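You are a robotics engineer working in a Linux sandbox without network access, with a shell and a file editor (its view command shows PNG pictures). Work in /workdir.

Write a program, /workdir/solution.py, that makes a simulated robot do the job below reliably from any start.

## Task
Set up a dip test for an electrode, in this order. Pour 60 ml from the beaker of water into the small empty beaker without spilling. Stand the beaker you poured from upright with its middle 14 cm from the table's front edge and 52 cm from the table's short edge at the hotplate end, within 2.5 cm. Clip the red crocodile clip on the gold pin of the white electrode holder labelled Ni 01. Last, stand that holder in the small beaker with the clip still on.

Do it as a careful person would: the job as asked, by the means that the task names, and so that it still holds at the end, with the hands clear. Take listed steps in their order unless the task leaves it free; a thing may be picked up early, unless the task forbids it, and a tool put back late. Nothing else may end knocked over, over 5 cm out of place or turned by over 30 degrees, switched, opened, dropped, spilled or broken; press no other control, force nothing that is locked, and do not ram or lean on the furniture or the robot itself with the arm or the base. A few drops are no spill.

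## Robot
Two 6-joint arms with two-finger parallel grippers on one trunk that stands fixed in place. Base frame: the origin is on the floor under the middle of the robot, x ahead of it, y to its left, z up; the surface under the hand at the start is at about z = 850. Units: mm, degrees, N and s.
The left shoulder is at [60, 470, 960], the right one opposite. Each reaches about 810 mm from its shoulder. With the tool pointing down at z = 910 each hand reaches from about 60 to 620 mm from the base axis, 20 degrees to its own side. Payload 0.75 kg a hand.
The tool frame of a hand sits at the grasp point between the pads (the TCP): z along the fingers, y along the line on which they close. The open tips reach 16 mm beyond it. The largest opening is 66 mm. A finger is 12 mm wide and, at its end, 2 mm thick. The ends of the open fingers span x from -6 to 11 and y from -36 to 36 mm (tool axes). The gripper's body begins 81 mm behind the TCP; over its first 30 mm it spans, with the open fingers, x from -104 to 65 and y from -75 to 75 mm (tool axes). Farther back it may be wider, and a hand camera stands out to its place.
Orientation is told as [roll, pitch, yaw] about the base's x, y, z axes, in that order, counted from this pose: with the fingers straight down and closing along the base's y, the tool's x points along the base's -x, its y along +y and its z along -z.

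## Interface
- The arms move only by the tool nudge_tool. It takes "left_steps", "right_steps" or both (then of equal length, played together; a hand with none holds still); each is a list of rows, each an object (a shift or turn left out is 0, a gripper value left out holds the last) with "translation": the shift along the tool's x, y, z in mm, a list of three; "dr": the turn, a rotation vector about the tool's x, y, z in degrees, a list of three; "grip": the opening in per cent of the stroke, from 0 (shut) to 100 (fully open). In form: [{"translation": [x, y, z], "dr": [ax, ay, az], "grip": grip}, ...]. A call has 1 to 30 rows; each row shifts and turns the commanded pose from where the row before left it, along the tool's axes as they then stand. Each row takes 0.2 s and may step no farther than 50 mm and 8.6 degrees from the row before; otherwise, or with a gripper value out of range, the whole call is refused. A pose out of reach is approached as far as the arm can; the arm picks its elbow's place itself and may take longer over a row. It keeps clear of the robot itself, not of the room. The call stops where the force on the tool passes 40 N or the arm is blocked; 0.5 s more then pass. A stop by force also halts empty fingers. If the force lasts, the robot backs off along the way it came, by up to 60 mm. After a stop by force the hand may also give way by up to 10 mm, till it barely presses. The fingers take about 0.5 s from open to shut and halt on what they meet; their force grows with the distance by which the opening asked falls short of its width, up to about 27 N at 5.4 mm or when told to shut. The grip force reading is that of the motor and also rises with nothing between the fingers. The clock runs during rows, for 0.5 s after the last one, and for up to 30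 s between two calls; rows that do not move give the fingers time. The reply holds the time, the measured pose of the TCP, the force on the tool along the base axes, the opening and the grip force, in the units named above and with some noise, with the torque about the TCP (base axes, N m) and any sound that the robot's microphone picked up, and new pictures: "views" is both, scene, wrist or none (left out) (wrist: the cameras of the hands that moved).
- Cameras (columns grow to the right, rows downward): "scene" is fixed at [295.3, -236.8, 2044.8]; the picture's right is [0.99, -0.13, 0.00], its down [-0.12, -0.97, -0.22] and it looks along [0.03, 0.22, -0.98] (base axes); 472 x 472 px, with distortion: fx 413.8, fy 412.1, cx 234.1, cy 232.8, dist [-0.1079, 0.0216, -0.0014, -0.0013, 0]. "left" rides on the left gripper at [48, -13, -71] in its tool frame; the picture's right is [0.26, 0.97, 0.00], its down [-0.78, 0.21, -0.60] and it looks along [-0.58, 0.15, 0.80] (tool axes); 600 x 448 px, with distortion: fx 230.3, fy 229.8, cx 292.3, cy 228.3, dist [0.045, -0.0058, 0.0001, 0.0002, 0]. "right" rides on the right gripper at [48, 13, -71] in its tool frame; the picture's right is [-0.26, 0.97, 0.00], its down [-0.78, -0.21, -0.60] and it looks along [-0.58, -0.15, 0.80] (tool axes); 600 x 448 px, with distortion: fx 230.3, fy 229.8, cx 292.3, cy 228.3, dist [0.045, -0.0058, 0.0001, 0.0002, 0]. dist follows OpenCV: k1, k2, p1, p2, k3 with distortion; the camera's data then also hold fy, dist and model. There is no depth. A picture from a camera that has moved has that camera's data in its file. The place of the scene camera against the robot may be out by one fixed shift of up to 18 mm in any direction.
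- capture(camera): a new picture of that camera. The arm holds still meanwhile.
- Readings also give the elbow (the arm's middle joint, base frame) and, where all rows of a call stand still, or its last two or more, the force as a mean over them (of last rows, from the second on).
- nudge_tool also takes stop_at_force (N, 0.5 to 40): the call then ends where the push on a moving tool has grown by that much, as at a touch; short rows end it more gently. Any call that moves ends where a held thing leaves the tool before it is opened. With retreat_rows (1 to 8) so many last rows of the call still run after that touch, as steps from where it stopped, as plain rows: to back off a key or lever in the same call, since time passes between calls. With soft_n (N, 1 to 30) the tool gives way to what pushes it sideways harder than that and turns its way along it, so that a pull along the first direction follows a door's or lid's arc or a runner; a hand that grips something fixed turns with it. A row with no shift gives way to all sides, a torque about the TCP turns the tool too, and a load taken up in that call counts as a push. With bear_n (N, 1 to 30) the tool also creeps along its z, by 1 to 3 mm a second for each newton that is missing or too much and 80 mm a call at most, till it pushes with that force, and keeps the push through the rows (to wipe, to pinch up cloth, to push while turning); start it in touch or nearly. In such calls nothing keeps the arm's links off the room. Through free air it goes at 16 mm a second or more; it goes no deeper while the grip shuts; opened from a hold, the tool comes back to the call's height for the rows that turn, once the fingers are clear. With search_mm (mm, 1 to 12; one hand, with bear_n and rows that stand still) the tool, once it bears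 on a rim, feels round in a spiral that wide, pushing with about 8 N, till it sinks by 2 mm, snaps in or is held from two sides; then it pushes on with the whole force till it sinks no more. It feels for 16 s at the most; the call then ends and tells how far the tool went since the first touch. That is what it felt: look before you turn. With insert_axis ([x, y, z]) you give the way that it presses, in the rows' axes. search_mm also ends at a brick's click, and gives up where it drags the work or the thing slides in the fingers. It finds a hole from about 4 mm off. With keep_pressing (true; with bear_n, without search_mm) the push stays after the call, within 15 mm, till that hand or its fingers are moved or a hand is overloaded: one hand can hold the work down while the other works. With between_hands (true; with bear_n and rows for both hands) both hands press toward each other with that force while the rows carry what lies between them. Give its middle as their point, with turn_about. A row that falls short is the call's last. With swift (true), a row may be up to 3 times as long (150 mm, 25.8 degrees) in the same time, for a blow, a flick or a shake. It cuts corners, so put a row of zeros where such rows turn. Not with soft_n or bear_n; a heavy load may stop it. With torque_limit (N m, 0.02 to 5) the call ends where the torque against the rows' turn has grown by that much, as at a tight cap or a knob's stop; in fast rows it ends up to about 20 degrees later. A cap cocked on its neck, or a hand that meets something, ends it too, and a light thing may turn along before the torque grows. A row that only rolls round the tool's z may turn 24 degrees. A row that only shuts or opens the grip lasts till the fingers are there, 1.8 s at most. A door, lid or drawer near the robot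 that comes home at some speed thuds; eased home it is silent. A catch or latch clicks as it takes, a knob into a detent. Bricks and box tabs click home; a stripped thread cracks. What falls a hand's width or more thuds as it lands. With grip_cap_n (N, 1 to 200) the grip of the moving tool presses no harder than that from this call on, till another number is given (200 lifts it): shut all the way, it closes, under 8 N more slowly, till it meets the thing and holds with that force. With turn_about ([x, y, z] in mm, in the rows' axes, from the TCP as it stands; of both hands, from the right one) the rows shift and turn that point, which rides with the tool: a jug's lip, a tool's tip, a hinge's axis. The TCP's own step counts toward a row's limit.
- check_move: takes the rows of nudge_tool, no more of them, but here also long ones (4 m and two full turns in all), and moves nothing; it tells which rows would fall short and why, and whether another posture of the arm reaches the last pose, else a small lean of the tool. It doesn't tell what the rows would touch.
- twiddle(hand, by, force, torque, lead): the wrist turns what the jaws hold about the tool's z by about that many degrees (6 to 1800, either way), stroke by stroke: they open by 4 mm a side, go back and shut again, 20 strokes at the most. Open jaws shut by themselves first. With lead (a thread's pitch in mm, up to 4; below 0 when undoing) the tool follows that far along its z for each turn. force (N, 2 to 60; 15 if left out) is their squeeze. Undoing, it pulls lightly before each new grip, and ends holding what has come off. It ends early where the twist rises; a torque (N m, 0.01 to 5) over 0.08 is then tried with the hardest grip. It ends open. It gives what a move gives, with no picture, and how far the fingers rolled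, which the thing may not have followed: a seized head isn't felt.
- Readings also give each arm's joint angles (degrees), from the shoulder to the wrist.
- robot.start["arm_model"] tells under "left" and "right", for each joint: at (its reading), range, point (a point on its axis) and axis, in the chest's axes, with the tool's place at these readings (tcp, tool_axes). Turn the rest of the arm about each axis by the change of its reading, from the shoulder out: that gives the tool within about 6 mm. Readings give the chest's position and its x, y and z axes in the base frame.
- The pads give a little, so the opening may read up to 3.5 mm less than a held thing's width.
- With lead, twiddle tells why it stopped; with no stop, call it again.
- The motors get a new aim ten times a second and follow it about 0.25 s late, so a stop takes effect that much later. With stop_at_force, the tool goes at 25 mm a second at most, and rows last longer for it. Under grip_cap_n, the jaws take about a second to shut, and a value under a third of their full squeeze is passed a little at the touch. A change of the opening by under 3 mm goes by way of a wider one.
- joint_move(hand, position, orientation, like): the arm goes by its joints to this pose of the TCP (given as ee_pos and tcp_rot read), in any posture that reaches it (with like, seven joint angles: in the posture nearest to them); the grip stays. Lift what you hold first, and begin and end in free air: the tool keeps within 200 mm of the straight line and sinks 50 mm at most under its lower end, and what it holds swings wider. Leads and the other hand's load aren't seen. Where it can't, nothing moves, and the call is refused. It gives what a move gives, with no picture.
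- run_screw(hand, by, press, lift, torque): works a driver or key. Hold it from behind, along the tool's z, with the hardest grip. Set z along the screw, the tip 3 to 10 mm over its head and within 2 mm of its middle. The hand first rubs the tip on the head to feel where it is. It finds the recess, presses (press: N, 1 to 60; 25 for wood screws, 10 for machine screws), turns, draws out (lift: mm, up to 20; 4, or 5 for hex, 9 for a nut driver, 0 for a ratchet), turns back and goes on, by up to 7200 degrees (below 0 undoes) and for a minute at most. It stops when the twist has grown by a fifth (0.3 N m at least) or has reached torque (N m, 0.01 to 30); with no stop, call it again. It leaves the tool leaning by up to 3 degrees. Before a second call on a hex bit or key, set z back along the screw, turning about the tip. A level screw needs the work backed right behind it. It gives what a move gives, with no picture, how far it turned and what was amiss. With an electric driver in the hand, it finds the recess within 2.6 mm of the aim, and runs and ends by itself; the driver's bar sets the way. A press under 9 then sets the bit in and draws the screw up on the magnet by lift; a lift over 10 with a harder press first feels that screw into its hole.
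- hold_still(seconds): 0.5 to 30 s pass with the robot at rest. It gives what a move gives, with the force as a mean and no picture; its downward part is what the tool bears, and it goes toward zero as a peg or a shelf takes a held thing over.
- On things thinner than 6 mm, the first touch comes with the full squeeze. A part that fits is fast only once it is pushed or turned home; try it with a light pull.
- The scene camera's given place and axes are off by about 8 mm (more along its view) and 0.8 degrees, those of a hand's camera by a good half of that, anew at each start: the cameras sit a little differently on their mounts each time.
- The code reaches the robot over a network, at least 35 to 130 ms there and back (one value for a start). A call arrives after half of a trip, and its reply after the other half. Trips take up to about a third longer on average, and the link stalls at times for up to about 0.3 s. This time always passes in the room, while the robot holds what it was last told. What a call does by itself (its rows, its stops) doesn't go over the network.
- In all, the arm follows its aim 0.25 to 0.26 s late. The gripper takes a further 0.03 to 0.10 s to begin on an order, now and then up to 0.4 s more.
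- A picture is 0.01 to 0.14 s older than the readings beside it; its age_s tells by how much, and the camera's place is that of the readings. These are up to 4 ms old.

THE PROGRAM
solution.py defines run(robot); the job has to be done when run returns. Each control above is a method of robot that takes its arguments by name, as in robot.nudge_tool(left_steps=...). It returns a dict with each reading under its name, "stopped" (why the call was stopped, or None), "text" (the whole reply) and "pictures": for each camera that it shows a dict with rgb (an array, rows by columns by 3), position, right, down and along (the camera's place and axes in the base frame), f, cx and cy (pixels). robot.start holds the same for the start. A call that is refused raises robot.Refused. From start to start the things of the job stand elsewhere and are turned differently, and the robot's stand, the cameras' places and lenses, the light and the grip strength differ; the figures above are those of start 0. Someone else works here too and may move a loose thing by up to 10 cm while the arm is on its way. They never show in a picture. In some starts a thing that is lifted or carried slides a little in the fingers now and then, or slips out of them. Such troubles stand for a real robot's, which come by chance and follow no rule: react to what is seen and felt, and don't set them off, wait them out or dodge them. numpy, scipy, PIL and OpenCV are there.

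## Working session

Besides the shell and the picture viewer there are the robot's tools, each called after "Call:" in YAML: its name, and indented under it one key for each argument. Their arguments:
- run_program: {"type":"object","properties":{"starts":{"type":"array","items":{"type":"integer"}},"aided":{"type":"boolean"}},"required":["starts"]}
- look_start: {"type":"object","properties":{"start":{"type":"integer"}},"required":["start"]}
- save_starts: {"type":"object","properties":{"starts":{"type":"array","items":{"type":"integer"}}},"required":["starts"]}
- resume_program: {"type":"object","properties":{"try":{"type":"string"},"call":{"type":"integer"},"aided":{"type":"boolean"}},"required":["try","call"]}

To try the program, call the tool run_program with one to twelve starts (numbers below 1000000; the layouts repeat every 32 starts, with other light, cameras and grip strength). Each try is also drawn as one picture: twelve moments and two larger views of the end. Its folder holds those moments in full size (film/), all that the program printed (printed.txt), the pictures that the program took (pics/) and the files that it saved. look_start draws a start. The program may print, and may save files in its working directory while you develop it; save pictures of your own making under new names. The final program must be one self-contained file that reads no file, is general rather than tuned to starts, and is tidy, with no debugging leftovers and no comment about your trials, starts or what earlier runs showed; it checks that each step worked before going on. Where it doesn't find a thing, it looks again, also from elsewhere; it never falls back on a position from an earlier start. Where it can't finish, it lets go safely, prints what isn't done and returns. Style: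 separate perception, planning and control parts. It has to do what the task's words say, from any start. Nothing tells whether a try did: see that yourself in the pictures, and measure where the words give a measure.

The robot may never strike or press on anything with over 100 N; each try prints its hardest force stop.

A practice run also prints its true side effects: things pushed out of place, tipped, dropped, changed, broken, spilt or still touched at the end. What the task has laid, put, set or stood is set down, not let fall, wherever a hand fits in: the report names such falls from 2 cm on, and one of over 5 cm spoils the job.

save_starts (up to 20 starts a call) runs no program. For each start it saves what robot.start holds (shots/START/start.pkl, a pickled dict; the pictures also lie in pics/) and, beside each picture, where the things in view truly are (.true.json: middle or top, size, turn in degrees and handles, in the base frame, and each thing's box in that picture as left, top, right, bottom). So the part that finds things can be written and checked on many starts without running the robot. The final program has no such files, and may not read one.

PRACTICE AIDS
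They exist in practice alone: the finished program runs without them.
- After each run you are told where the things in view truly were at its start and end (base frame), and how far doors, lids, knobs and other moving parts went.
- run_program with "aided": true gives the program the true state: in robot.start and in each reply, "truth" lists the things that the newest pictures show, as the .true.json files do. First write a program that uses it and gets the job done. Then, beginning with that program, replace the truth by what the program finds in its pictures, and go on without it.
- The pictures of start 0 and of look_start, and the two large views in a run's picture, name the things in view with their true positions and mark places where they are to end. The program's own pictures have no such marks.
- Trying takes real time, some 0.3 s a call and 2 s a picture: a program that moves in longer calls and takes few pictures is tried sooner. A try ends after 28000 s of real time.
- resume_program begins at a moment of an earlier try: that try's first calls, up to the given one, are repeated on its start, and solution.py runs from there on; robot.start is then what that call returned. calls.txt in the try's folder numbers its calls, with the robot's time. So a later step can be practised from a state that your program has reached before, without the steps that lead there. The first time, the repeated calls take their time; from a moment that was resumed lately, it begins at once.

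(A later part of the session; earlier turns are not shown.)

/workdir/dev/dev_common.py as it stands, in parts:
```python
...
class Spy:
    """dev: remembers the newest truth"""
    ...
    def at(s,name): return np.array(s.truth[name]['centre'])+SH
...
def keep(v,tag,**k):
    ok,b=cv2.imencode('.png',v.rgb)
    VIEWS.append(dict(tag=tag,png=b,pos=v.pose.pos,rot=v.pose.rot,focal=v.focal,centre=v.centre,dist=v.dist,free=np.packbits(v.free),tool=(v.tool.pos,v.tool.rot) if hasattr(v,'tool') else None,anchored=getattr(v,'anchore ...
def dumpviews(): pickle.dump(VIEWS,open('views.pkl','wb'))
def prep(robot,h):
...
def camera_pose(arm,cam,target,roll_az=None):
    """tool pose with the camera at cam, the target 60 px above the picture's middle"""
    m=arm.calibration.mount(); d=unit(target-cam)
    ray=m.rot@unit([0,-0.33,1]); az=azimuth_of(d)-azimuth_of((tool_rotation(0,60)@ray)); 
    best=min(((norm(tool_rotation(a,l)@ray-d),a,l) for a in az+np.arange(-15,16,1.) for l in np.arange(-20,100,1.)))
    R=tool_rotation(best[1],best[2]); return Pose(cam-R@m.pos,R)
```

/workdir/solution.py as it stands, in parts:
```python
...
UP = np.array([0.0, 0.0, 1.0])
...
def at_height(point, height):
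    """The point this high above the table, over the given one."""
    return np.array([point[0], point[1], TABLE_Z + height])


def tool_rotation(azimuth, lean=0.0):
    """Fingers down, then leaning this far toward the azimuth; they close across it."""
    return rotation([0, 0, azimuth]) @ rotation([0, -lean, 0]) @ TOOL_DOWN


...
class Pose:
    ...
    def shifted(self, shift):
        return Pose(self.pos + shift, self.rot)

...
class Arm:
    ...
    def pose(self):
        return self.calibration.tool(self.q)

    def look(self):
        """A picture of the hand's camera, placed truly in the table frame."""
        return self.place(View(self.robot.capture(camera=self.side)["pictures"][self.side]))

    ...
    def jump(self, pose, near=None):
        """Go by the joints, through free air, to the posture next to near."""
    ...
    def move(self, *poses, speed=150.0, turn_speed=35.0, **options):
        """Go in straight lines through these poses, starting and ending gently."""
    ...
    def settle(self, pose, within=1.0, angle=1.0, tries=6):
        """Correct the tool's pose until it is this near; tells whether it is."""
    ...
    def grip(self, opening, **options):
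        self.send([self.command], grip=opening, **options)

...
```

```bash
cd /workdir; cat parts/60_arm.py dev/dev_common.py dev/e7.py dev/util.py dev/sv.py
```

```text
# ================================================================== control

class Calibration:
    """How a hand truly lies for given readings: joint offsets, camera mount and table shift."""

    SPREAD = np.array([0.7, 0.5, 0.6, 2.2, 1.4, 2.6, 5, 5, 5, 0.2, 0.2, 0.2, 60, 60, 4])

    def __init__(self, chain, mount):
        self.chain, self.nominal_mount = chain, mount
        self.values, self.expected, self.spread = np.zeros(15), np.zeros(15), self.SPREAD.copy()
        self.sightings = []
        self.leftover = np.zeros(6)

    def mount(self, values=None):
        values = self.values if values is None else values
        return Pose(self.nominal_mount.pos + values[6:9], rotation(values[9:12]) @ self.nominal_mount.rot)

    def modelled(self, q, values):
        return self.chain.forward(q + values[:6]).shifted(values[12:])

    def tool(self, q):
        """The tool's true pose at these readings."""
        pose = self.modelled(q, self.values)
        return Pose(pose.pos + self.leftover[:3], rotation(self.leftover[3:]) @ pose.rot)

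    def joints(self, pose, near):
        """The readings at which the tool truly has this pose, and how far they miss it."""
        plain = Pose(pose.pos - self.leftover[:3] - self.values[12:], rotation(-self.leftover[3:]) @ pose.rot)
        q, miss = self.chain.inverse(plain, near + self.values[:6])
        return q - self.values[:6], miss

    def misfit(self, q, camera, values):
        seen, modelled = camera @ self.mount(values).inverse(), self.modelled(q, values)
        return np.concatenate([seen.pos - modelled.pos, rotation_vector(seen.rot @ modelled.rot.T)])

    def set_mount_shift(self, shift):
        self.values[6:9] = self.expected[6:9] = shift
        self.spread[6:9] = 0.1
        self.refit()

    def add(self, q, camera, lasting=True):
        """Take in a true camera pose; with a load in the hand it only corrects the present posture."""
        if lasting:
            self.sightings = self.sightings[:8] + self.sightings[8:][-7:] + [(q, camera)]
            self.refit()
        self.leftover = self.misfit(q, camera, self.values)

    def shift_table(self, shift):
        self.values[12:] += shift
        self.expected[12:] += shift
        self.sightings = [(q, camera.shifted(shift)) for q, camera in self.sightings]

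    def refit(self):
        def residuals(values):
            misfits = np.array([self.misfit(q, camera, values) for q, camera in self.sightings])
            misfits[:, :3] -= [whole_steps(misfit) for misfit in misfits]
            return np.concatenate([(misfits / [0.7, 0.7, 0.9, 0.15, 0.15, 0.15]).ravel(),
                                   (values - self.expected) / self.spread])
        if self.sightings:
            self.values = least_squares(residuals, self.values, x_scale=self.spread, max_nfev=4).x


class Arm:
    """One arm: moves its tool along true poses, making up for the joints' play and sag."""

    ROW_TIME = 0.2
    PLAY = np.array([[-0.25, 0.25], [0.2, 2.3], [-0.1, 0.8], [-0.35, 0.35], [-0.35, 0.4], [-0.3, 0.3]])

    def __init__(self, robot, side):
        self.robot, self.side = robot, side
        self.chain = Chain(robot.start, side)
        self.take(robot.start)
        self.first_view = View(robot.start["pictures"][side])
        self.calibration = Calibration(self.chain, self.reading.inverse() @ self.first_view.pose)
        self.play = self.PLAY.copy()
        self.command, self.aim = None, self.q.copy()
        self.loaded = False
        self.fingers_known = False

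    # ---- readings

    def take(self, reply):
        self.reply = reply
        self.reading = Pose(np.array(reply[self.side + "_ee_pos"]), from_rpy(reply[self.side + "_tcp_rot"]))
        self.q = self.joints_behind(self.reading)
        self.opening = reply[self.side + "_grip_width"]
        self.force = np.array(reply[self.side + "_wrist_force"])

    def joints_behind(self, reading):
        """The joint readings, refined by the finer reading of the tool's pose."""
        told = np.array(self.reply[self.side + "_joint angles"])[self.chain.used]
        tool, points, axes = self.chain.links(told)
        jac = np.vstack([np.radians(np.cross(axes, tool.pos - points)).T, 2 * axes.T, np.eye(6)])
        miss = np.concatenate([reading.pos - tool.pos, 2 * rotation_vector(reading.rot @ tool.rot.T), np.zeros(6)])
        return told + np.linalg.lstsq(jac, miss, rcond=None)[0]

    @property
    def pose(self):
        return self.calibration.tool(self.q)

    def look(self):
        """A picture of the hand's camera, placed truly in the table frame."""
        return self.place(View(self.robot.capture(camera=self.side)["pictures"][self.side]))

    def place(self, view):
        mount = self.calibration.mount()
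        view.pose = self.pose @ mount
        if self.fingers_known:
            view.free = clear_of_fingers(view, mount, self.opening)
        camera, view.holes = pose_over_lattice(view)
        view.anchored = camera is not None
        if view.anchored:
            view.pose = camera
            self.calibration.add(self.q, camera, lasting=not self.loaded)
        view.tool = view.pose @ self.calibration.mount().inverse()
        return view

    # ---- motion

    def jump(self, pose, near=None):
        """Go by the joints, through free air, to the posture next to near."""
        q, _ = self.calibration.joints(pose, self.q if near is None else near)
        aim = q - np.where(q > self.q, self.play[:, 0], self.play[:, 1])
        command = self.chain.forward(aim)
        like = np.zeros(7)
        like[self.chain.used] = aim
        self.take(self.robot.joint_move(hand=self.side, position=command.pos.tolist(),
                                        orientation=to_rpy(command.rot).tolist(), like=like.tolist()))
        self.command, self.aim = command, self.chain.inverse(command, self.q)[0]

    def aims_for(self, poses):
        """Joint aims that drag the joints through these poses, and which way each joint last went."""
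        q, held, aim, pushed = self.q, self.q.copy(), self.aim, np.zeros(6)
        aims = []
        for pose in poses:
            q, miss = self.calibration.joints(pose, q)
            if miss > 3:
                raise Failure(f"the {self.side} arm can't reach {pose.pos.round()}")
            way = np.sign(q - held) * (abs(q - held) > [0.03, 0.04, 0.05, 0.12, 0.12, 0.2])
            aim = np.where(way > 0, q - self.play[:, 0], np.where(way < 0, q - self.play[:, 1], aim))
            held, pushed = np.where(way != 0, q, held), np.where(way != 0, way, pushed)
            aims.append(aim)
        return aims, pushed

    def learn_play(self, before, pushed):
        """Move the ends of each joint's dead band toward the lag that it now shows."""
        lag = self.q - self.aim
        for joint, (low, high) in enumerate(self.play):
            if lag[joint] < low - 0.3 or lag[joint] > high + 0.3:
                self.play[joint] += 0.6 * (lag[joint] - np.clip(lag[joint], low, high))
            if pushed[joint]:
                end = 0 if pushed[joint] > 0 else 1
                self.play[joint, end] += 0.5 * (lag[joint] - self.play[joint, end])
        self.play.sort(axis=1)

    def send(self, commands, grip=None, **options):
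        """Play these commanded poses, one a row."""
        rows = []
        for command in commands:
            distance, angle = self.command.gap(command)
            count = max(1, math.ceil(distance / 45), math.ceil(angle / 8))
            start = self.command
            for index in range(count):
                step = start.toward(command, (index + 1) / count)
                change = self.command.inverse() @ step
                rows.append({"translation": change.pos.tolist(), "dr": rotation_vector(change.rot).tolist()})
                self.command = step
        if grip is not None:
            rows[0]["grip"] = float(np.clip(100 * grip / STROKE, 0, 100))
        for first in range(0, len(rows), 30):
            self.take(self.robot.nudge_tool(**{self.side + "_steps": rows[first:first + 30]}, **options))
            if self.reply["stopped"]:
                return False
        return True

    def follow(self, poses, **options):
        """Take the tool through these true poses, one a row."""
        before = self.q
        aims, pushed = self.aims_for(poses)
        done = self.send([self.chain.forward(aim) for aim in aims], **options)
        self.aim = aims[-1]
        if not done:
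            raise Failure(f"the {self.side} arm was stopped: {self.reply['stopped']}")
        self.learn_play(before, pushed)

    def move(self, *poses, speed=150.0, turn_speed=35.0, **options):
        """Go in straight lines through these poses, starting and ending gently."""
        stops = [self.pose, *poses]
        times = np.cumsum([0] + [max(d / speed, a / turn_speed, 1e-3) for d, a in map(Pose.gap, stops, stops[1:])])
        count = math.ceil(1.3 * times[-1] / self.ROW_TIME)
        shares = np.arange(1, count + 1) / count
        places = np.interp((shares - 0.5 * np.sin(2 * np.pi * shares) / (2 * np.pi)) * times[-1], times, np.arange(len(stops)))
        legs = np.minimum(places.astype(int), len(stops) - 2)
        self.follow([stops[leg].toward(stops[leg + 1], place - leg) for leg, place in zip(legs, places)], **options)

    def settle(self, pose, within=1.0, angle=1.0, tries=6):
        """Correct the tool's pose until it is this near; tells whether it is."""
        for _ in range(tries):
            distance, turn = self.pose.gap(pose)
            if distance < within and turn < angle:
                return True
            self.follow([pose])
        distance, turn = self.pose.gap(pose)
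        return distance < within and turn < angle

    def grip(self, opening, **options):
        self.send([self.command], grip=opening, **options)

import pickle
np.set_printoptions(precision=1,suppress=True,linewidth=170)
SH=np.array([12.5,-12.5,0])
class Spy:
    """dev: remembers the newest truth"""
    def __init__(s,robot): s.r=robot; s.start=robot.start; s.Refused=robot.Refused; s.truth={}; s.note(robot.start); s.n=0
    def note(s,d):
        for t in d.get('truth') or []:
            if t['name']=='electrode holder' and t['centre'][0]>700: continue
            s.truth[t['name']]=t
    def __getattr__(s,k):
        def f(**kw):
            d=getattr(s.r,k)(**kw); s.note(d); s.n+=1
            if d.get('stopped') or 'sound' in d.get('text',''): print('  !!',s.n,d.get('stopped'),[l for l in d['text'].split('\n') if 'sound' in l])
            return d
        return f
    def at(s,name): return np.array(s.truth[name]['centre'])+SH
VIEWS=[]
def keep(v,tag,**k):
    ok,b=cv2.imencode('.png',v.rgb)
    VIEWS.append(dict(tag=tag,png=b,pos=v.pose.pos,rot=v.pose.rot,focal=v.focal,centre=v.centre,dist=v.dist,free=np.packbits(v.free),tool=(v.tool.pos,v.tool.rot) if hasattr(v,'tool') else None,anchored=getattr(v,'anchored',None),**k)); return v
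def dumpviews(): pickle.dump(VIEWS,open('views.pkl','wb'))
def prep(robot,h):
    sg=1 if h=='left' else -1
    a=Arm(robot,h); V=[a.place(a.first_view)]
    for p,az,ln in (([380,200*sg,1060],0,0),([450,180*sg,1030],-40*sg,35),([400,250*sg,1030],40*sg,10)):
        a.jump(Pose(np.array(p,float),tool_rotation(az,ln))); V.append(keep(a.look(),'prep'+h))
    a.calibration.set_mount_shift(camera_shift_on_mount(V,a.calibration.nominal_mount)); a.fingers_known=True
    a.calibration.shift_table(whole_steps(SH-a.calibration.values[12:]))
    a.calibration.leftover[:]=0
    print(h,a.calibration.values); return a
def camera_pose(arm,cam,target,roll_az=None):
    """tool pose with the camera at cam, the target 60 px above the picture's middle"""
    m=arm.calibration.mount(); d=unit(target-cam)
    ray=m.rot@unit([0,-0.33,1]); az=azimuth_of(d)-azimuth_of((tool_rotation(0,60)@ray)); 
    best=min(((norm(tool_rotation(a,l)@ray-d),a,l) for a in az+np.arange(-15,16,1.) for l in np.arange(-20,100,1.)))
    R=tool_rotation(best[1],best[2]); return Pose(cam-R@m.pos,R)
VAR={(550,130):(1,2),(499,94):(1,8),(478,225):(1,25),(454,157):(0,25),(420,230):(0,8)}
def run(robot):
    try: go(Spy(robot))
    finally: dumpviews()
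def go(rb):
    spout,rate=VAR[tuple(int(x) for x in rb.truth['rinse beaker']['centre'][:2])]
    L=prep(rb,'left'); R=prep(rb,'right')
    R.move(Pose(np.array([330,-250,1050.]),tool_rotation(60,30)))
    yaw=rb.truth['rinse beaker']['yaw']
    az=yaw+50 if spout else -30; lean=60; H=36; REL=-50 if spout or yaw<-150 else 10
    Rg=tool_rotation(az,lean)
    c=rb.at('rinse beaker'); G=Pose(at_height(c,H),Rg)
    L.jump(G.shifted(-heading(az)*70+UP*90)); keep(L.look(),'pre')
    c=rb.at('rinse beaker'); G=Pose(at_height(c,H),Rg)
    L.move(G.shifted(-heading(az)*70+UP*90),G.shifted(-heading(az)*70)); keep(L.look(),'pre')
    c=rb.at('rinse beaker'); G=Pose(at_height(c,H),Rg)
    L.move(G.shifted(-heading(az)*45)); L.settle(G.shifted(-heading(az)*45))
    L.move(G,speed=25)
    L.grip(0); L.grip(0); v=keep(L.look(),'gripped'); print('variant',spout,rate,'grip',L.opening,'moved',rb.at('rinse beaker')-c)
    L.loaded=True
    B=L.pose.inverse()@Pose(at_height(rb.at('rinse beaker'),0),np.eye(3))
    L.move(L.pose.shifted(UP*70),speed=40); v=keep(L.look(),'lifted')
    s=rb.at('small beaker')
    W=camera_pose(R,at_height(s+heading(-135)*130,160),at_height(s,35))
    R.move(W.shifted(UP*40),W); keep(R.look(),'watch',small=s)
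    s=rb.at('small beaker'); sb=Beaker(SMALL_BEAKER,at_height(s,0))
    d=heading(az+REL); axis=np.cross(UP,d); pts=np.vstack([hand_points(60),B.apply(beaker_points(WATER_BEAKER))]); r=38 if spout else 33
    def pour(t):
        rot=rotation(axis*t); back=np.interp(t,[0,36,60],[45,6,6])
        for h in range(12,100):
            lip=at_height(s-d*back,71+h); T=Pose(lip-rot@(d*r+UP*84),rot)@B.inverse(); w=T.apply(pts)
            if gap_to_beaker(w,sb)>3 and w[:,2].min()>865: break
        return T
    L.move(pour(0),speed=50); L.move(*[pour(x) for x in (10,20,30)],speed=30,turn_speed=8); keep(L.look(),'L30'); L.settle(pour(30),2)
    rb.hold_still(seconds=1.5); keep(R.look(),'pour30',small=rb.at('small beaker'))
    ts=np.linspace(30,56,int(26/rate/0.2)+1)[1:]
    L.follow([pour(t) for t in ts]); keep(R.look(),'pour56',small=s)
    for k in range(2): rb.hold_still(seconds=1.0); keep(R.look(),f'held{k}',small=s)
    keep(L.look(),'L56'); print('tilt',rb.truth['rinse beaker']['tilt'],rb.at('small beaker')-s)
    L.move(*[pour(x) for x in np.linspace(56,0,7)[1:]],speed=100,turn_speed=30)
    rb.hold_still(seconds=2.0); keep(R.look(),'after',small=s)
import json,cv2,numpy as np,sys
np.set_printoptions(precision=2,suppress=True,linewidth=170)
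def loadpic(f):
    p=json.load(open(f.replace('.png','.json'))); p['rgb']=cv2.imread(f)[:,:,::-1].copy(); return p
import glob,pickle,time
def load_parts(g,pat='[0-5]'):
    for f in sorted(glob.glob(f'/workdir/parts/{pat}*.py')): exec(compile(open(f).read(),f,'exec'),g)
def load_views(run,g):
    out=[]
    for d in pickle.load(open(f'/workdir/runs/{run}/views.pkl','rb')):
        rgb=cv2.imdecode(d['png'],1)
        v=g['View'](dict(rgb=rgb,position=d['pos'],right=d['rot'][:,0],down=d['rot'][:,1],along=d['rot'][:,2],f=d['focal'][0],fy=d['focal'][1],cx=d['centre'][0],cy=d['centre'][1],dist=d['dist']))
        v.free=np.unpackbits(d['free'])[:v.grey.size].reshape(v.grey.shape).copy(); v.tag=d['tag']; v.d=d; v.anchored=d['anchored']
        v.tool=g['Pose'](*d['tool']) if d['tool'] else None
        out.append(v)
    return out
# sv.py run cols scale [x0 y0 x1 y1] -- patterns
import sys,re; sys.path.insert(0,'/workdir/dev')
from util import *; from mont import mont
load_parts(globals())
a=sys.argv[1:]; k=a.index('--'); V=load_views(a[0],globals())
if len(a)==k+1: print([(i,v.tag) for i,v in enumerate(V)]); sys.exit()
sel=[(i,v) for i,v in enumerate(V) if any(re.fullmatch(p,v.tag) or p==str(i) for p in a[k+1:])]
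b=list(map(int,a[3:k])) or [0,0,999,999]
mont([v.rgb[b[1]:b[3],b[0]:b[2],::-1].copy() for i,v in sel],int(a[1]),'/workdir/view/a.png',float(a[2]),[f'{i} {v.tag}' for i,v in sel])
```

View /workdir/start0/pics/000_scene.png

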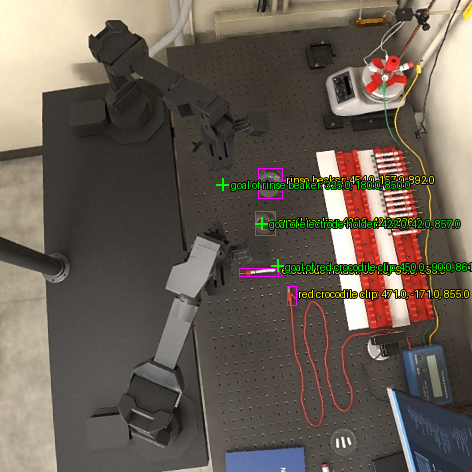

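```bash
cd /workdir; cat dev/ls.py dev/t7.py dev/mont.py dev/crop.py; python3 dev/ls.py; cat shots/0/pics/000_scene.true.json | head -120; ls runs
```

```text
import pickle,json,glob,numpy as np
for s in range(40):
    try: d=pickle.load(open(f'shots/{s}/start.pkl','rb'))
    except: continue
    T={}
    for c in ['scene','left','right']:
        for t in json.load(open(f'shots/{s}/pics/000_{c}.true.json'))['things']: T[t['name']]=t
    p=d['pictures']['scene']
    f=lambda v:' '.join(str(int(x)) for x in v)
    print(s,'L',f(d['left_ee_pos']),'R',f(d['right_ee_pos']),'cam',f(p['position']),int(p['f']),'|',' | '.join(f"{k[:3]} {f(v.get('centre',v.get('top'))[:2])} {v.get('yaw')}"  for k,v in sorted(T.items())))
    if s==8: print(T)
import sys; sys.path.insert(0,'dev')
from util import *; from mont import mont
load_parts(globals())
def av(f,shift):
    v=View(loadpic(f)); v.pose=v.pose.shifted(np.array(shift)); c,h=pose_over_lattice(v); v.pose=c; return v
def top(v,c,half,step,h,tick=5):
    P=level_patch(c,half,step,h); im=v.sample(v.rgb[:,:,::-1].copy(),P).copy()
    for t in np.arange(-half,half+1,tick):
        i=int(round((t+half)/step))
        cv2.line(im,(i,0),(i,6),(0,255,255),1); cv2.line(im,(0,i),(6,i),(0,255,255),1)
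        if t%(2*tick)==0:
            cv2.putText(im,'%d'%(c[1]+t),(i-14,18),0,.38,(0,255,255),1); cv2.putText(im,'%d'%(c[0]+t),(8,i+4),0,.38,(0,255,255),1)
    return im
P='runs/004_start0/pics/'
if __name__=='__main__':
  S=[12,-8,0]
  ims=[top(av(P+'010_right.png',S),[485,-180],30,.1,5.5),top(av(P+'014_right.png',[12,-12,0]),[485,-180],30,.1,5.5),top(av(P+'020_right.png',S),[370,-100],30,.1,7.5),
     top(av(P+'022_right.png',S),[400,-100],75,.25,6),top(av(P+'026_left.png',[7,-13,0]),[465,145],45,.15,84),top(av(P+'028_left.png',[7,-13,0]),[435,30],45,.15,71)]
  mont(ims,3,'view/a.png')
import sys,cv2,numpy as np
def mont(files,cols,out,scale=1,labels=None):
    ims=[cv2.imread(f) if isinstance(f,str) else f for f in files]
    ims=[cv2.resize(i,None,fx=scale,fy=scale,interpolation=cv2.INTER_CUBIC if scale>1 else cv2.INTER_AREA) for i in ims]
    h=max(i.shape[0] for i in ims); w=max(i.shape[1] for i in ims)
    rows=(len(ims)+cols-1)//cols
    M=np.zeros((rows*h,cols*w,3),np.uint8)
    for k,i in enumerate(ims):
        r,c=divmod(k,cols); M[r*h:r*h+i.shape[0],c*w:c*w+i.shape[1]]=i
        if labels: cv2.putText(M,str(labels[k]),(c*w+3,r*h+14),0,0.5,(0,255,255),1)
    cv2.imwrite(out,M)
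if __name__=='__main__':
    out=sys.argv[1]; cols=int(sys.argv[2]); sc=float(sys.argv[3]); fs=sys.argv[4:]
    mont(fs,cols,out,sc,[f.split('/')[-1] if 'runs' in f else f for f in fs])
import sys,cv2
sys.path.insert(0,'dev')
from mont import mont
# out cols scale half file:x:y ...
out=sys.argv[1];cols=int(sys.argv[2]);sc=float(sys.argv[3]);h=int(sys.argv[4])
ims=[];lab=[]
for a in sys.argv[5:]:
    f,x,y=a.split(':');x=int(x);y=int(y);im=cv2.imread(f)
    im=cv2.copyMakeBorder(im,h,h,h,h,cv2.BORDER_CONSTANT)
    ims.append(im[y:y+2*h,x:x+2*h]);lab.append(f.split('/')[-1])
mont(ims,cols,out,sc,lab)
0 L 312 167 1126 R 273 -97 1126 cam 295 -236 2044 413 | ele 391 -90 -90.0 | opt 325 80 -90.0 | red 471 -171 0.0 | rin 454 157 -161.0 | sma 422 42 31.0
1 L 312 167 1126 R 272 -100 1126 cam 523 277 2072 527 | ele 491 -90 -90.0 | opt 425 80 -90.0 | red 571 -171 0.0 | rin 550 130 -90.0 | sma 461 96 125.0
2 L 245 664 1120 R 264 -118 1126 cam 307 271 2094 400 | ele 441 -90 -90.0 | opt 375 80 -90.0 | red 521 -171 0.0 | rin 494 243 -51.0 | sma 391 64 -81.0
3 L 264 120 1126 R 264 -120 1155 cam 504 136 2077 385 | ele 391 -90 -90.0 | opt 325 80 -90.0 | red 471 -171 0.0 | rin 444 252 39.0 | sma 343 26 62.0
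4 L 305 179 1126 R 281 -72 1125 cam 688 77 2038 398 | ele 441 -40 -90.0 | opt 375 130 -90.0 | red 521 -121 0.0 | rin 481 176 -124.0 | sma 373 31 78.0
5 L 273 98 1125 R 310 -169 1127 cam 540 -64 2076 471 | ele 441 -140 -90.0 | opt 375 30 -90.0 | red 521 -221 0.0 | rin 502 155 13.0 | sma 433 -41 11.0
6 L 276 628 1117 R 290 -203 1159 cam 446 442 2041 419 | ele 491 -140 -90.0 | opt 425 30 -90.0 | red 571 -221 0.0 | rin 548 121 -134.0 | sma 521 -83 -154.0
7 L 278 84 1126 R 310 -170 1126 cam 346 117 2094 410 | ele 441 -140 -90.0 | opt 375 30 -90.0 | red 521 -221 0.0 | rin 499 94 -92.0 | sma 425 -29 -71.0
8 L 265 117 1126 R 313 -165 1126 cam 485 92 2082 388 | ele 391 -90 -90.0 | opt 325 80 -90.0 | red 471 -171 0.0 | red 545 -362 None | rin 451 157 -174.0 | sma 421 -21 -152.0
{'rinse beaker': {'name': 'rinse beaker', 'centre': [451.0, 157.0, 892.0], 'size': [67.0, 65.0, 84.0], 'yaw': -174.0, 'tilt': 0, 'foot_top_z': [850.0, 934.0], 'box': [518, 127, 609, 196]}, 'small beaker': {'name': 'small beaker', 'centre': [421.0, -21.0, 886.0], 'size': [56.0, 54.0, 71.0], 'yaw': -152.0, 'tilt': 0, 'foot_top_z': [850.0, 921.0], 'box': [392, 140, 456, 177]}, 'optical table front edge': {'name': 'optical table front edge', 'top': [325.0, 80.0, 850.0], 'size': [1120.0, 250.0], 'yaw': -90.0}, 'red crocodile clip': {'name': 'red crocodile clip', 'centre': [471.0, -171.0, 855.0], 'size': [23.0, 11.0, 52.0], 'yaw': 0.0, 'tilt': 90, 'foot_top_z': [850.0, 861.0], 'box': [299, 196, 330, 211]}, 'electrode holder': {'name': 'electrode holder', 'centre': [391.0, -90.0, 856.0], 'size': [15.0, 15.0, 118.0], 'yaw': -90.0, 'tilt': 88, 'foot_top_z': [847.0, 866.0], 'box': [356, 104, 368, 185]}, 'red lead': {'name': 'red lead', 'centre': [545.0, -362.0, 852.0], 'corners': [[777.0, -364.0, 868.0], [768.0, -324.0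, 858.0], [465.0, -196.0, 855.0], [473.0, -527.0, 852.0]], 'top_z': 868.0, 'box': [131, 202, 307, 321]}}
9 L 264 120 1126 R 279 -77 1125 cam 185 -171 2050 460 | ele 441 -90 -90.0 | opt 375 80 -90.0 | red 521 -171 0.0 | rin 462 191 17.0 | sma 437 84 169.0
10 L 260 127 1150 R 267 -112 1126 cam 565 -110 2072 456 | ele 491 -90 -90.0 | opt 425 80 -90.0 | red 571 -171 0.0 | rin 481 123 96.0 | sma 367 66 -100.0
11 L 281 72 1125 R 303 -183 1127 cam 566 -212 2046 445 | ele 441 -140 -90.0 | opt 375 30 -90.0 | red 521 -221 0.0 | rin 509 95 115.0 | sma 413 14 159.0
12 L 265 117 1126 R 308 -174 1126 cam 618 -20 2062 407 | ele 441 -140 -90.0 | opt 375 30 -90.0 | red 521 -221 0.0 | rin 473 142 91.0 | sma 452 -6 -67.0
13 L 277 87 1126 R 259 -129 1126 cam 596 -218 2024 445 | ele 441 -90 -90.0 | opt 375 80 -90.0 | red 521 -171 0.0 | rin 464 191 83.0 | sma 410 -20 -15.0
14 L 302 184 1126 R 277 -83 1125 cam 498 -84 2065 489 | ele 391 -90 -90.0 | opt 325 80 -90.0 | red 471 -171 0.0 | rin 456 255 83.0 | sma 382 72 169.0
15 L 274 95 1125 R 273 -97 1126 cam 595 292 2035 440 | ele 441 -140 -90.0 | opt 375 30 -90.0 | red 521 -221 0.0 | rin 454 220 118.0 | sma 360 30 173.0
16 L 266 115 1125 R 264 -119 1125 cam 684 48 2058 397 | ele 491 -90 -90.0 | opt 425 80 -90.0 | red 571 -171 0.0 | rin 496 213 70.0 | sma 477 10 -148.0
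17 L 280 77 1125 R 299 -190 1126 cam 389 -241 2058 387 | ele 441 -140 -90.0 | opt 375 30 -90.0 | red 521 -221 0.0 | rin 503 144 95.0 | sma 443 -34 17.0
18 L 264 119 1126 R 278 -80 1125 cam 476 33 2090 440 | ele 441 -90 -90.0 | opt 375 80 -90.0 | red 521 -171 0.0 | rin 505 166 15.0 | sma 390 74 -51.0
19 L 312 167 1126 R 257 -133 1126 cam 432 -112 2085 380 | ele 491 -90 -90.0 | opt 425 80 -90.0 | red 571 -171 0.0 | rin 493 148 -3.0 | sma 421 18 178.0
20 L 257 651 1119 R 264 -119 1126 cam 623 213 2072 347 | ele 491 -90 -90.0 | opt 425 80 -90.0 | red 571 -171 0.0 | rin 539 224 -148.0 | sma 516 -26 172.0
21 L 265 117 1126 R 260 -128 1126 cam 446 109 2095 389 | ele 441 -90 -90.0 | opt 375 80 -90.0 | red 521 -171 0.0 | rin 478 225 -107.0 | sma 393 36 75.0
22 L 272 101 1126 R 265 -114 1126 cam 793 245 2008 384 | ele 491 -90 -90.0 | opt 425 80 -90.0 | red 571 -171 0.0 | rin 555 143 -106.0 | sma 475 20 80.0
23 L 283 64 1125 R 258 -133 1126 cam 463 -23 2098 467 | ele 441 -140 -90.0 | opt 375 30 -90.0 | red 521 -221 0.0 | rin 428 68 173.0 | sma 324 -25 141.0
24 L 309 173 1161 R 269 -107 1126 cam 342 -177 2070 393 | ele 441 -90 -90.0 | opt 375 80 -90.0 | red 521 -171 0.0 | rin 490 202 154.0 | sma 382 81 -167.0
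25 L 313 166 1126 R 275 -90 1125 cam 739 -99 2011 445 | ele 441 -90 -90.0 | opt 375 80 -90.0 | red 521 -171 0.0 | rin 492 214 -165.0 | sma 473 23 -132.0
26 L 293 199 1127 R 276 -87 1125 cam 678 -24 2030 444 | ele 441 -40 -90.0 | opt 375 130 -90.0 | red 521 -121 0.0 | rin 434 195 -148.0 | sma 322 131 -59.0
27 L 278 84 1125 R 258 -131 1126 cam 650 182 2042 391 | ele 441 -140 -90.0 | opt 375 30 -90.0 | red 521 -221 0.0 | rin 447 200 62.0 | sma 409 35 -84.0
28 L 305 180 1126 R 284 -59 1125 cam 576 491 2007 498 | ele 441 -40 -90.0 | opt 375 130 -90.0 | red 521 -121 0.0 | rin 506 271 -135.0 | sma 463 82 -40.0
29 L 268 110 1126 R 279 -76 1125 cam 295 335 2059 391 | ele 441 -90 -90.0 | opt 375 80 -90.0 | red 521 -171 0.0 | rin 494 177 -49.0 | sma 449 68 153.0
30 L 267 113 1126 R 260 -129 1148 cam 670 27 2044 400 | ele 441 -90 -90.0 | opt 375 80 -90.0 | red 521 -171 0.0 | rin 420 230 -105.0 | sma 358 25 -140.0
31 L 304 180 1127 R 280 -72 1125 cam 418 305 2075 516 | ele 391 -40 -90.0 | opt 325 130 -90.0 | red 471 -121 0.0 | red 545 -312 None | rin 402 236 33.0 | sma 386 24 -68.0
32 L 272 101 1125 R 277 -85 1126 cam 298 -210 2053 412 | ele 391 -90 -90.0 | opt 325 80 -90.0 | red 471 -171 0.0 | rin 454 157 -161.0 | sma 422 42 31.0
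33 L 248 660 1117 R 269 -107 1151 cam 621 21 2083 423 | ele 491 -90 -90.0 | opt 425 80 -90.0 | red 571 -171 0.0 | rin 550 130 -90.0 | sma 461 96 125.0
34 L 260 127 1126 R 263 -120 1126 cam 649 79 2054 387 | ele 441 -90 -90.0 | opt 375 80 -90.0 | red 521 -171 0.0 | rin 494 243 -51.0 | sma 391 64 -81.0
35 L 259 130 1127 R 267 -113 1126 cam 575 -143 2036 508 | ele 391 -90 -90.0 | opt 325 80 -90.0 | red 471 -171 0.0 | rin 444 252 39.0 | sma 343 26 62.0
36 L 296 193 1127 R 281 -73 1125 cam 730 245 2017 382 | ele 441 -40 -90.0 | opt 375 130 -90.0 | red 521 -121 0.0 | rin 481 176 -124.0 | sma 373 31 78.0
37 L 274 95 1125 R 304 -181 1127 cam 581 266 2044 436 | ele 441 -140 -90.0 | opt 375 30 -90.0 | red 521 -221 0.0 | rin 502 155 13.0 | sma 433 -41 11.0
38 L 276 628 1117 R 295 -195 1126 cam 643 4 2089 396 | ele 491 -140 -90.0 | opt 425 30 -90.0 | red 571 -221 0.0 | rin 548 121 -134.0 | sma 521 -83 -154.0
39 L 281 72 1125 R 297 -192 1126 cam 232 132 2085 510 | ele 441 -140 -90.0 | opt 375 30 -90.0 | red 521 -221 0.0 | rin 499 94 -92.0 | sma 425 -29 -71.0
{"time_s": 0.0, "things": [{"name": "rinse beaker", "centre": [454.0, 157.0, 892.0], "size": [67.0, 65.0, 84.0], "yaw": -161.0, "tilt": 0, "foot_top_z": [850.0, 934.0], "box": [258, 168, 282, 198]}, {"name": "small beaker", "centre": [422.0, 42.0, 886.0], "size": [56.0, 54.0, 71.0], "yaw": 31.0, "tilt": 0, "foot_top_z": [850.0, 921.0], "box": [255, 211, 275, 235]}, {"name": "optical table front edge", "top": [325.0, 80.0, 850.0], "size": [1120.0, 250.0], "yaw": -90.0}, {"name": "red crocodile clip", "centre": [471.0, -171.0, 855.0], "size": [23.0, 11.0, 52.0], "yaw": 0.0, "tilt": 90, "foot_top_z": [850.0, 861.0], "box": [287, 286, 296, 305]}, {"name": "electrode holder", "centre": [391.0, -90.0, 856.0], "size": [15.0, 15.0, 118.0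], "yaw": -90.0, "tilt": 88, "foot_top_z": [847.0, 866.0], "box": [239, 268, 278, 276]}]}002_start1
004_start0
005_start0
005_start3
006_start0
006_start3
007_start0
008_start0
009_start0
010_start0
011_start0
011_start1
011_start21
011_start30
011_start7
```

```bash
cd /workdir; python3 dev/t7.py; ls runs/004_start0/pics | grep png | tr '\n' ' '
```

```text
000_left.png 000_right.png 000_scene.png 005_right.png 007_right.png 010_right.png 012_right.png 014_right.png 018_right.png 020_right.png 022_right.png 026_left.png 028_left.png 032_left.png 034_left.png 036_scene.png 
```

View /workdir/view/a.png

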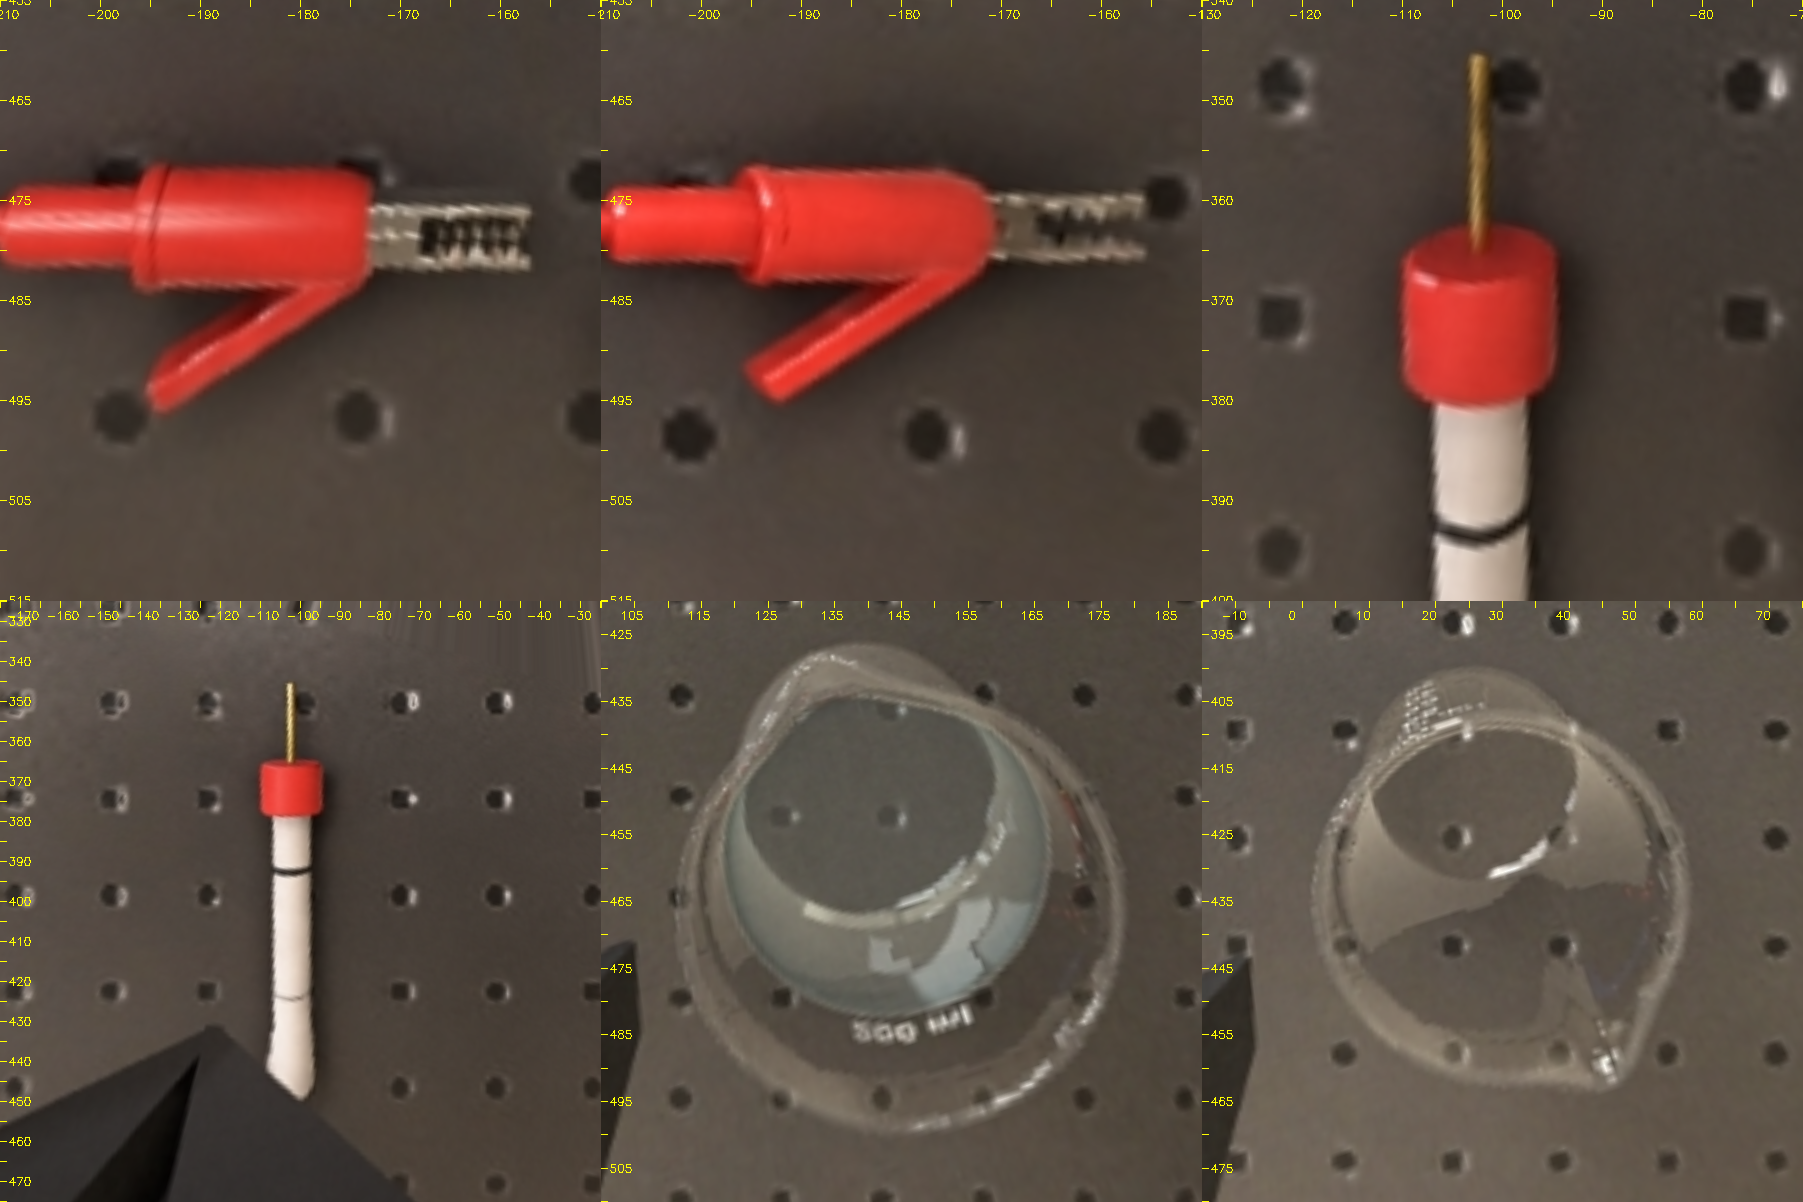

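```bash
cd /workdir; python3 - <<'E'
import pickle
d=pickle.load(open('shots/9/start.pkl','rb'))
print(d['arm_model']['right']['range'])
E
cat > dev/e8.py <<'E'
def run(robot):
    try: go(Spy(robot))
    finally: dumpviews()
def show(rb,tag):
    for n in ('red crocodile clip','electrode holder'):
        t=rb.truth[n]; print('   ',tag,n[:9],rb.at(n)-[0,0,850],t['yaw'],t['tilt'],t['size'])
def go(rb):
    L=prep(rb,'left'); R=prep(rb,'right')
    c=rb.at('red crocodile clip'); h=rb.at('electrode holder')
    tip=at_height(c+[-5.5,26.5,0],5.5)
    Rg=tool_rotation(90,0)
    G=Pose(at_height(tip+[5.5,-31+4,0],17.2),Rg)
    R.jump(G.shifted(UP*90)); R.grip(40); keep(R.look(),'above')
    W=camera_pose(L,at_height(tip+[-60,140,0],100),tip)
    L.move(W.shifted(UP*60),W); keep(L.look(),'L0')
    R.move(G.shifted(UP*20)); keep(R.look(),'low'); R.settle(G.shifted(UP*20),0.7)
    R.move(G,speed=20); R.settle(G,0.8); keep(R.look(),'at'); print('err',R.pose.pos-G.pos); keep(L.look(),'Lat'); show(rb,'at')
    for w in (24,20,16,12,8,0):
        R.grip(w); R.grip(w); keep(R.look(),f'g{w}'); print(w,R.opening,R.reply['right_grasp_force']); show(rb,f'g{w}')
    keep(L.look(),'Lg')
    R.move(G.shifted(UP*40),speed=30); keep(R.look(),'lifted'); keep(L.look(),'Llifted'); show(rb,'lifted')
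    pin=at_height(h+[-59,0,0],8)
    P=Pose(pin+[-27-15,0,11.7],tool_rotation(0,0))
    W=camera_pose(L,at_height(pin+[-10,140,0],70),pin)
    L.move(W.shifted(UP*30),W)
    R.move(P.shifted(UP*40),speed=60); keep(R.look(),'over'); show(rb,'over')
    R.move(P,speed=30); keep(R.look(),'front'); R.settle(P,0.7); keep(R.look(),'front'); keep(L.look(),'Lfront'); show(rb,'front'); print(R.pose.pos-P.pos)
E
cat parts/[0-6]*.py dev/dev_common.py dev/e8.py > solution.py
```

```text
[[-175.0, 175.0], [-104.0, 70.0], [0.0, 0.0], [2.0, 178.0], [-175.0, 175.0], [-105.0, 126.0], [-175.0, 175.0]]
```

Call:
run_program:
  starts: [9]
  aided: true

```text
start 9: the program ran to its end; ended at 64 s after 64 calls; force stops 0; side effects: red clip is still touched; picture: runs/012_start9/film.png
truly, at the start (base frame, mm): rinse beaker middle [462.0, 191.0, 892.0], turned 17.0 degrees; small beaker middle [437.0, 84.0, 886.0], turned 169.0 degrees; optical table front edge top [375.0, 80.0, 850.0], turned -90.0 degrees; red crocodile clip middle [521.0, -171.0, 855.0], turned 0.0 degrees; electrode holder middle [441.0, -90.0, 856.0], turned -90.0 degrees
truly, at the end (base frame, mm): rinse beaker middle [462.0, 191.0, 892.0], turned 17.0 degrees; small beaker middle [437.0, 84.0, 886.0], turned 169.0 degrees; red crocodile clip middle [342.0, -91.0, 860.0], turned -90.0 degrees; electrode holder middle [441.0, -90.0, 856.0], turned -90.0 degrees; red lead middle [529.0, -318.0, 852.0]; paper strip middle [698.0, -18.0, 850.0], its own corners [[668.0, 254.0, 850.0], [669.0, -290.0, 850.0], [727.0, -290.0, 850.0], [726.0, 254.0, 850.0]], 100% lying open; paper strip middle [821.0, -30.0, 850.0], its own corners [[795.0, 242.0, 850.0], [794.0, -302.0, 850.0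], [848.0, -302.0, 850.0], [849.0, 242.0, 850.0]], 100% lying open
truly, parts that move: stirring speed knob turns from 0 (shut) to 280 (open) degrees: 0 at the start, 0 to 0 on the way, 0 at the end; heat knob turns from 0 (shut) to 280 (open) degrees: 0 at the start, 0 to 0 on the way, 0 at the end; potentiostat power button slides from 0 (shut) to 2 (open) mm: -0 at the start, -0 to -0 on the way, -0 at the end; potentiostat run button slides from 0 (shut) to 2 (open) mm: -0 at the start, -0 to -0 on the way, -0 at the end
left [-1.  -0.8  0.3  4.  -0.1  1.2 -5.1 -1.9 -1.8  0.2 -0.1 -0.  15.9 -7.2 -2.2]
right [  0.1   0.4  -0.2  -0.5   1.7   1.7  -5.   -0.7  -1.7   0.2  -0.1  -0.1  17.3 -11.6   0. ]
err [-0.5  0.  -1. ]
    at red croco [ 533.5 -183.5    5. ] 0.0 90 [23.0, 11.0, 52.0]
    at electrode [ 453.5 -102.5    6. ] -90.0 88 [15.0, 15.0, 118.0]
24 23.9 0.0
    g24 red croco [ 533.5 -183.5    5. ] 0.0 90 [23.0, 11.0, 52.0]
    g24 electrode [ 453.5 -102.5    6. ] -90.0 88 [15.0, 15.0, 118.0]
20 21.6 9.1
    g20 red croco [ 533.5 -183.5    6. ] 0.0 90 [23.0, 11.0, 52.0]
    g20 electrode [ 453.5 -102.5    6. ] -90.0 88 [15.0, 15.0, 118.0]
16 21.2 30.7
    g16 red croco [ 533.5 -183.5    6. ] 0.0 90 [23.0, 11.0, 52.0]
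    g16 electrode [ 453.5 -102.5    6. ] -90.0 88 [15.0, 15.0, 118.0]
12 21.2 31.2
    g12 red croco [ 532.5 -183.5    6. ] 0.0 90 [23.0, 11.0, 52.0]
    g12 electrode [ 453.5 -102.5    6. ] -90.0 88 [15.0, 15.0, 118.0]
8 21.2 31.3
    g8 red croco [ 532.5 -183.5    6. ] 0.0 90 [23.0, 11.0, 52.0]
    g8 electrode [ 453.5 -102.5    6. ] -90.0 88 [15.0, 15.0, 118.0]
0 21.2 31.7
    g0 red croco [ 532.5 -183.5    6. ] 0.0 90 [23.0, 11.0, 52.0]
    g0 electrode [ 453.5 -102.5    6. ] -90.0 88 [15.0, 15.0, 118.0]
    lifted red croco [ 533.5 -184.5   42. ] 0.0 90 [23.0, 11.0, 52.0]
    lifted electrode [ 453.5 -102.5    6. ] -90.0 88 [15.0, 15.0, 118.0]
    over red croco [ 352.5 -104.5   49. ] -90.0 90 [23.0, 11.0, 52.0]
    over electrode [ 453.5 -102.5    6. ] -90.0 88 [15.0, 15.0, 118.0]
    front red croco [ 354.5 -103.5   10. ] -90.0 90 [23.0, 11.0, 52.0]
    front electrode [ 453.5 -102.5    6. ] -90.0 88 [15.0, 15.0, 118.0]
[ 1.4 -0.2  0.5]
```

```bash
cd /workdir; python3 dev/sv.py 012_start9 3 1 -- above at g24 g0 lifted Llifted front Lfront
```

```text
(no output)
```

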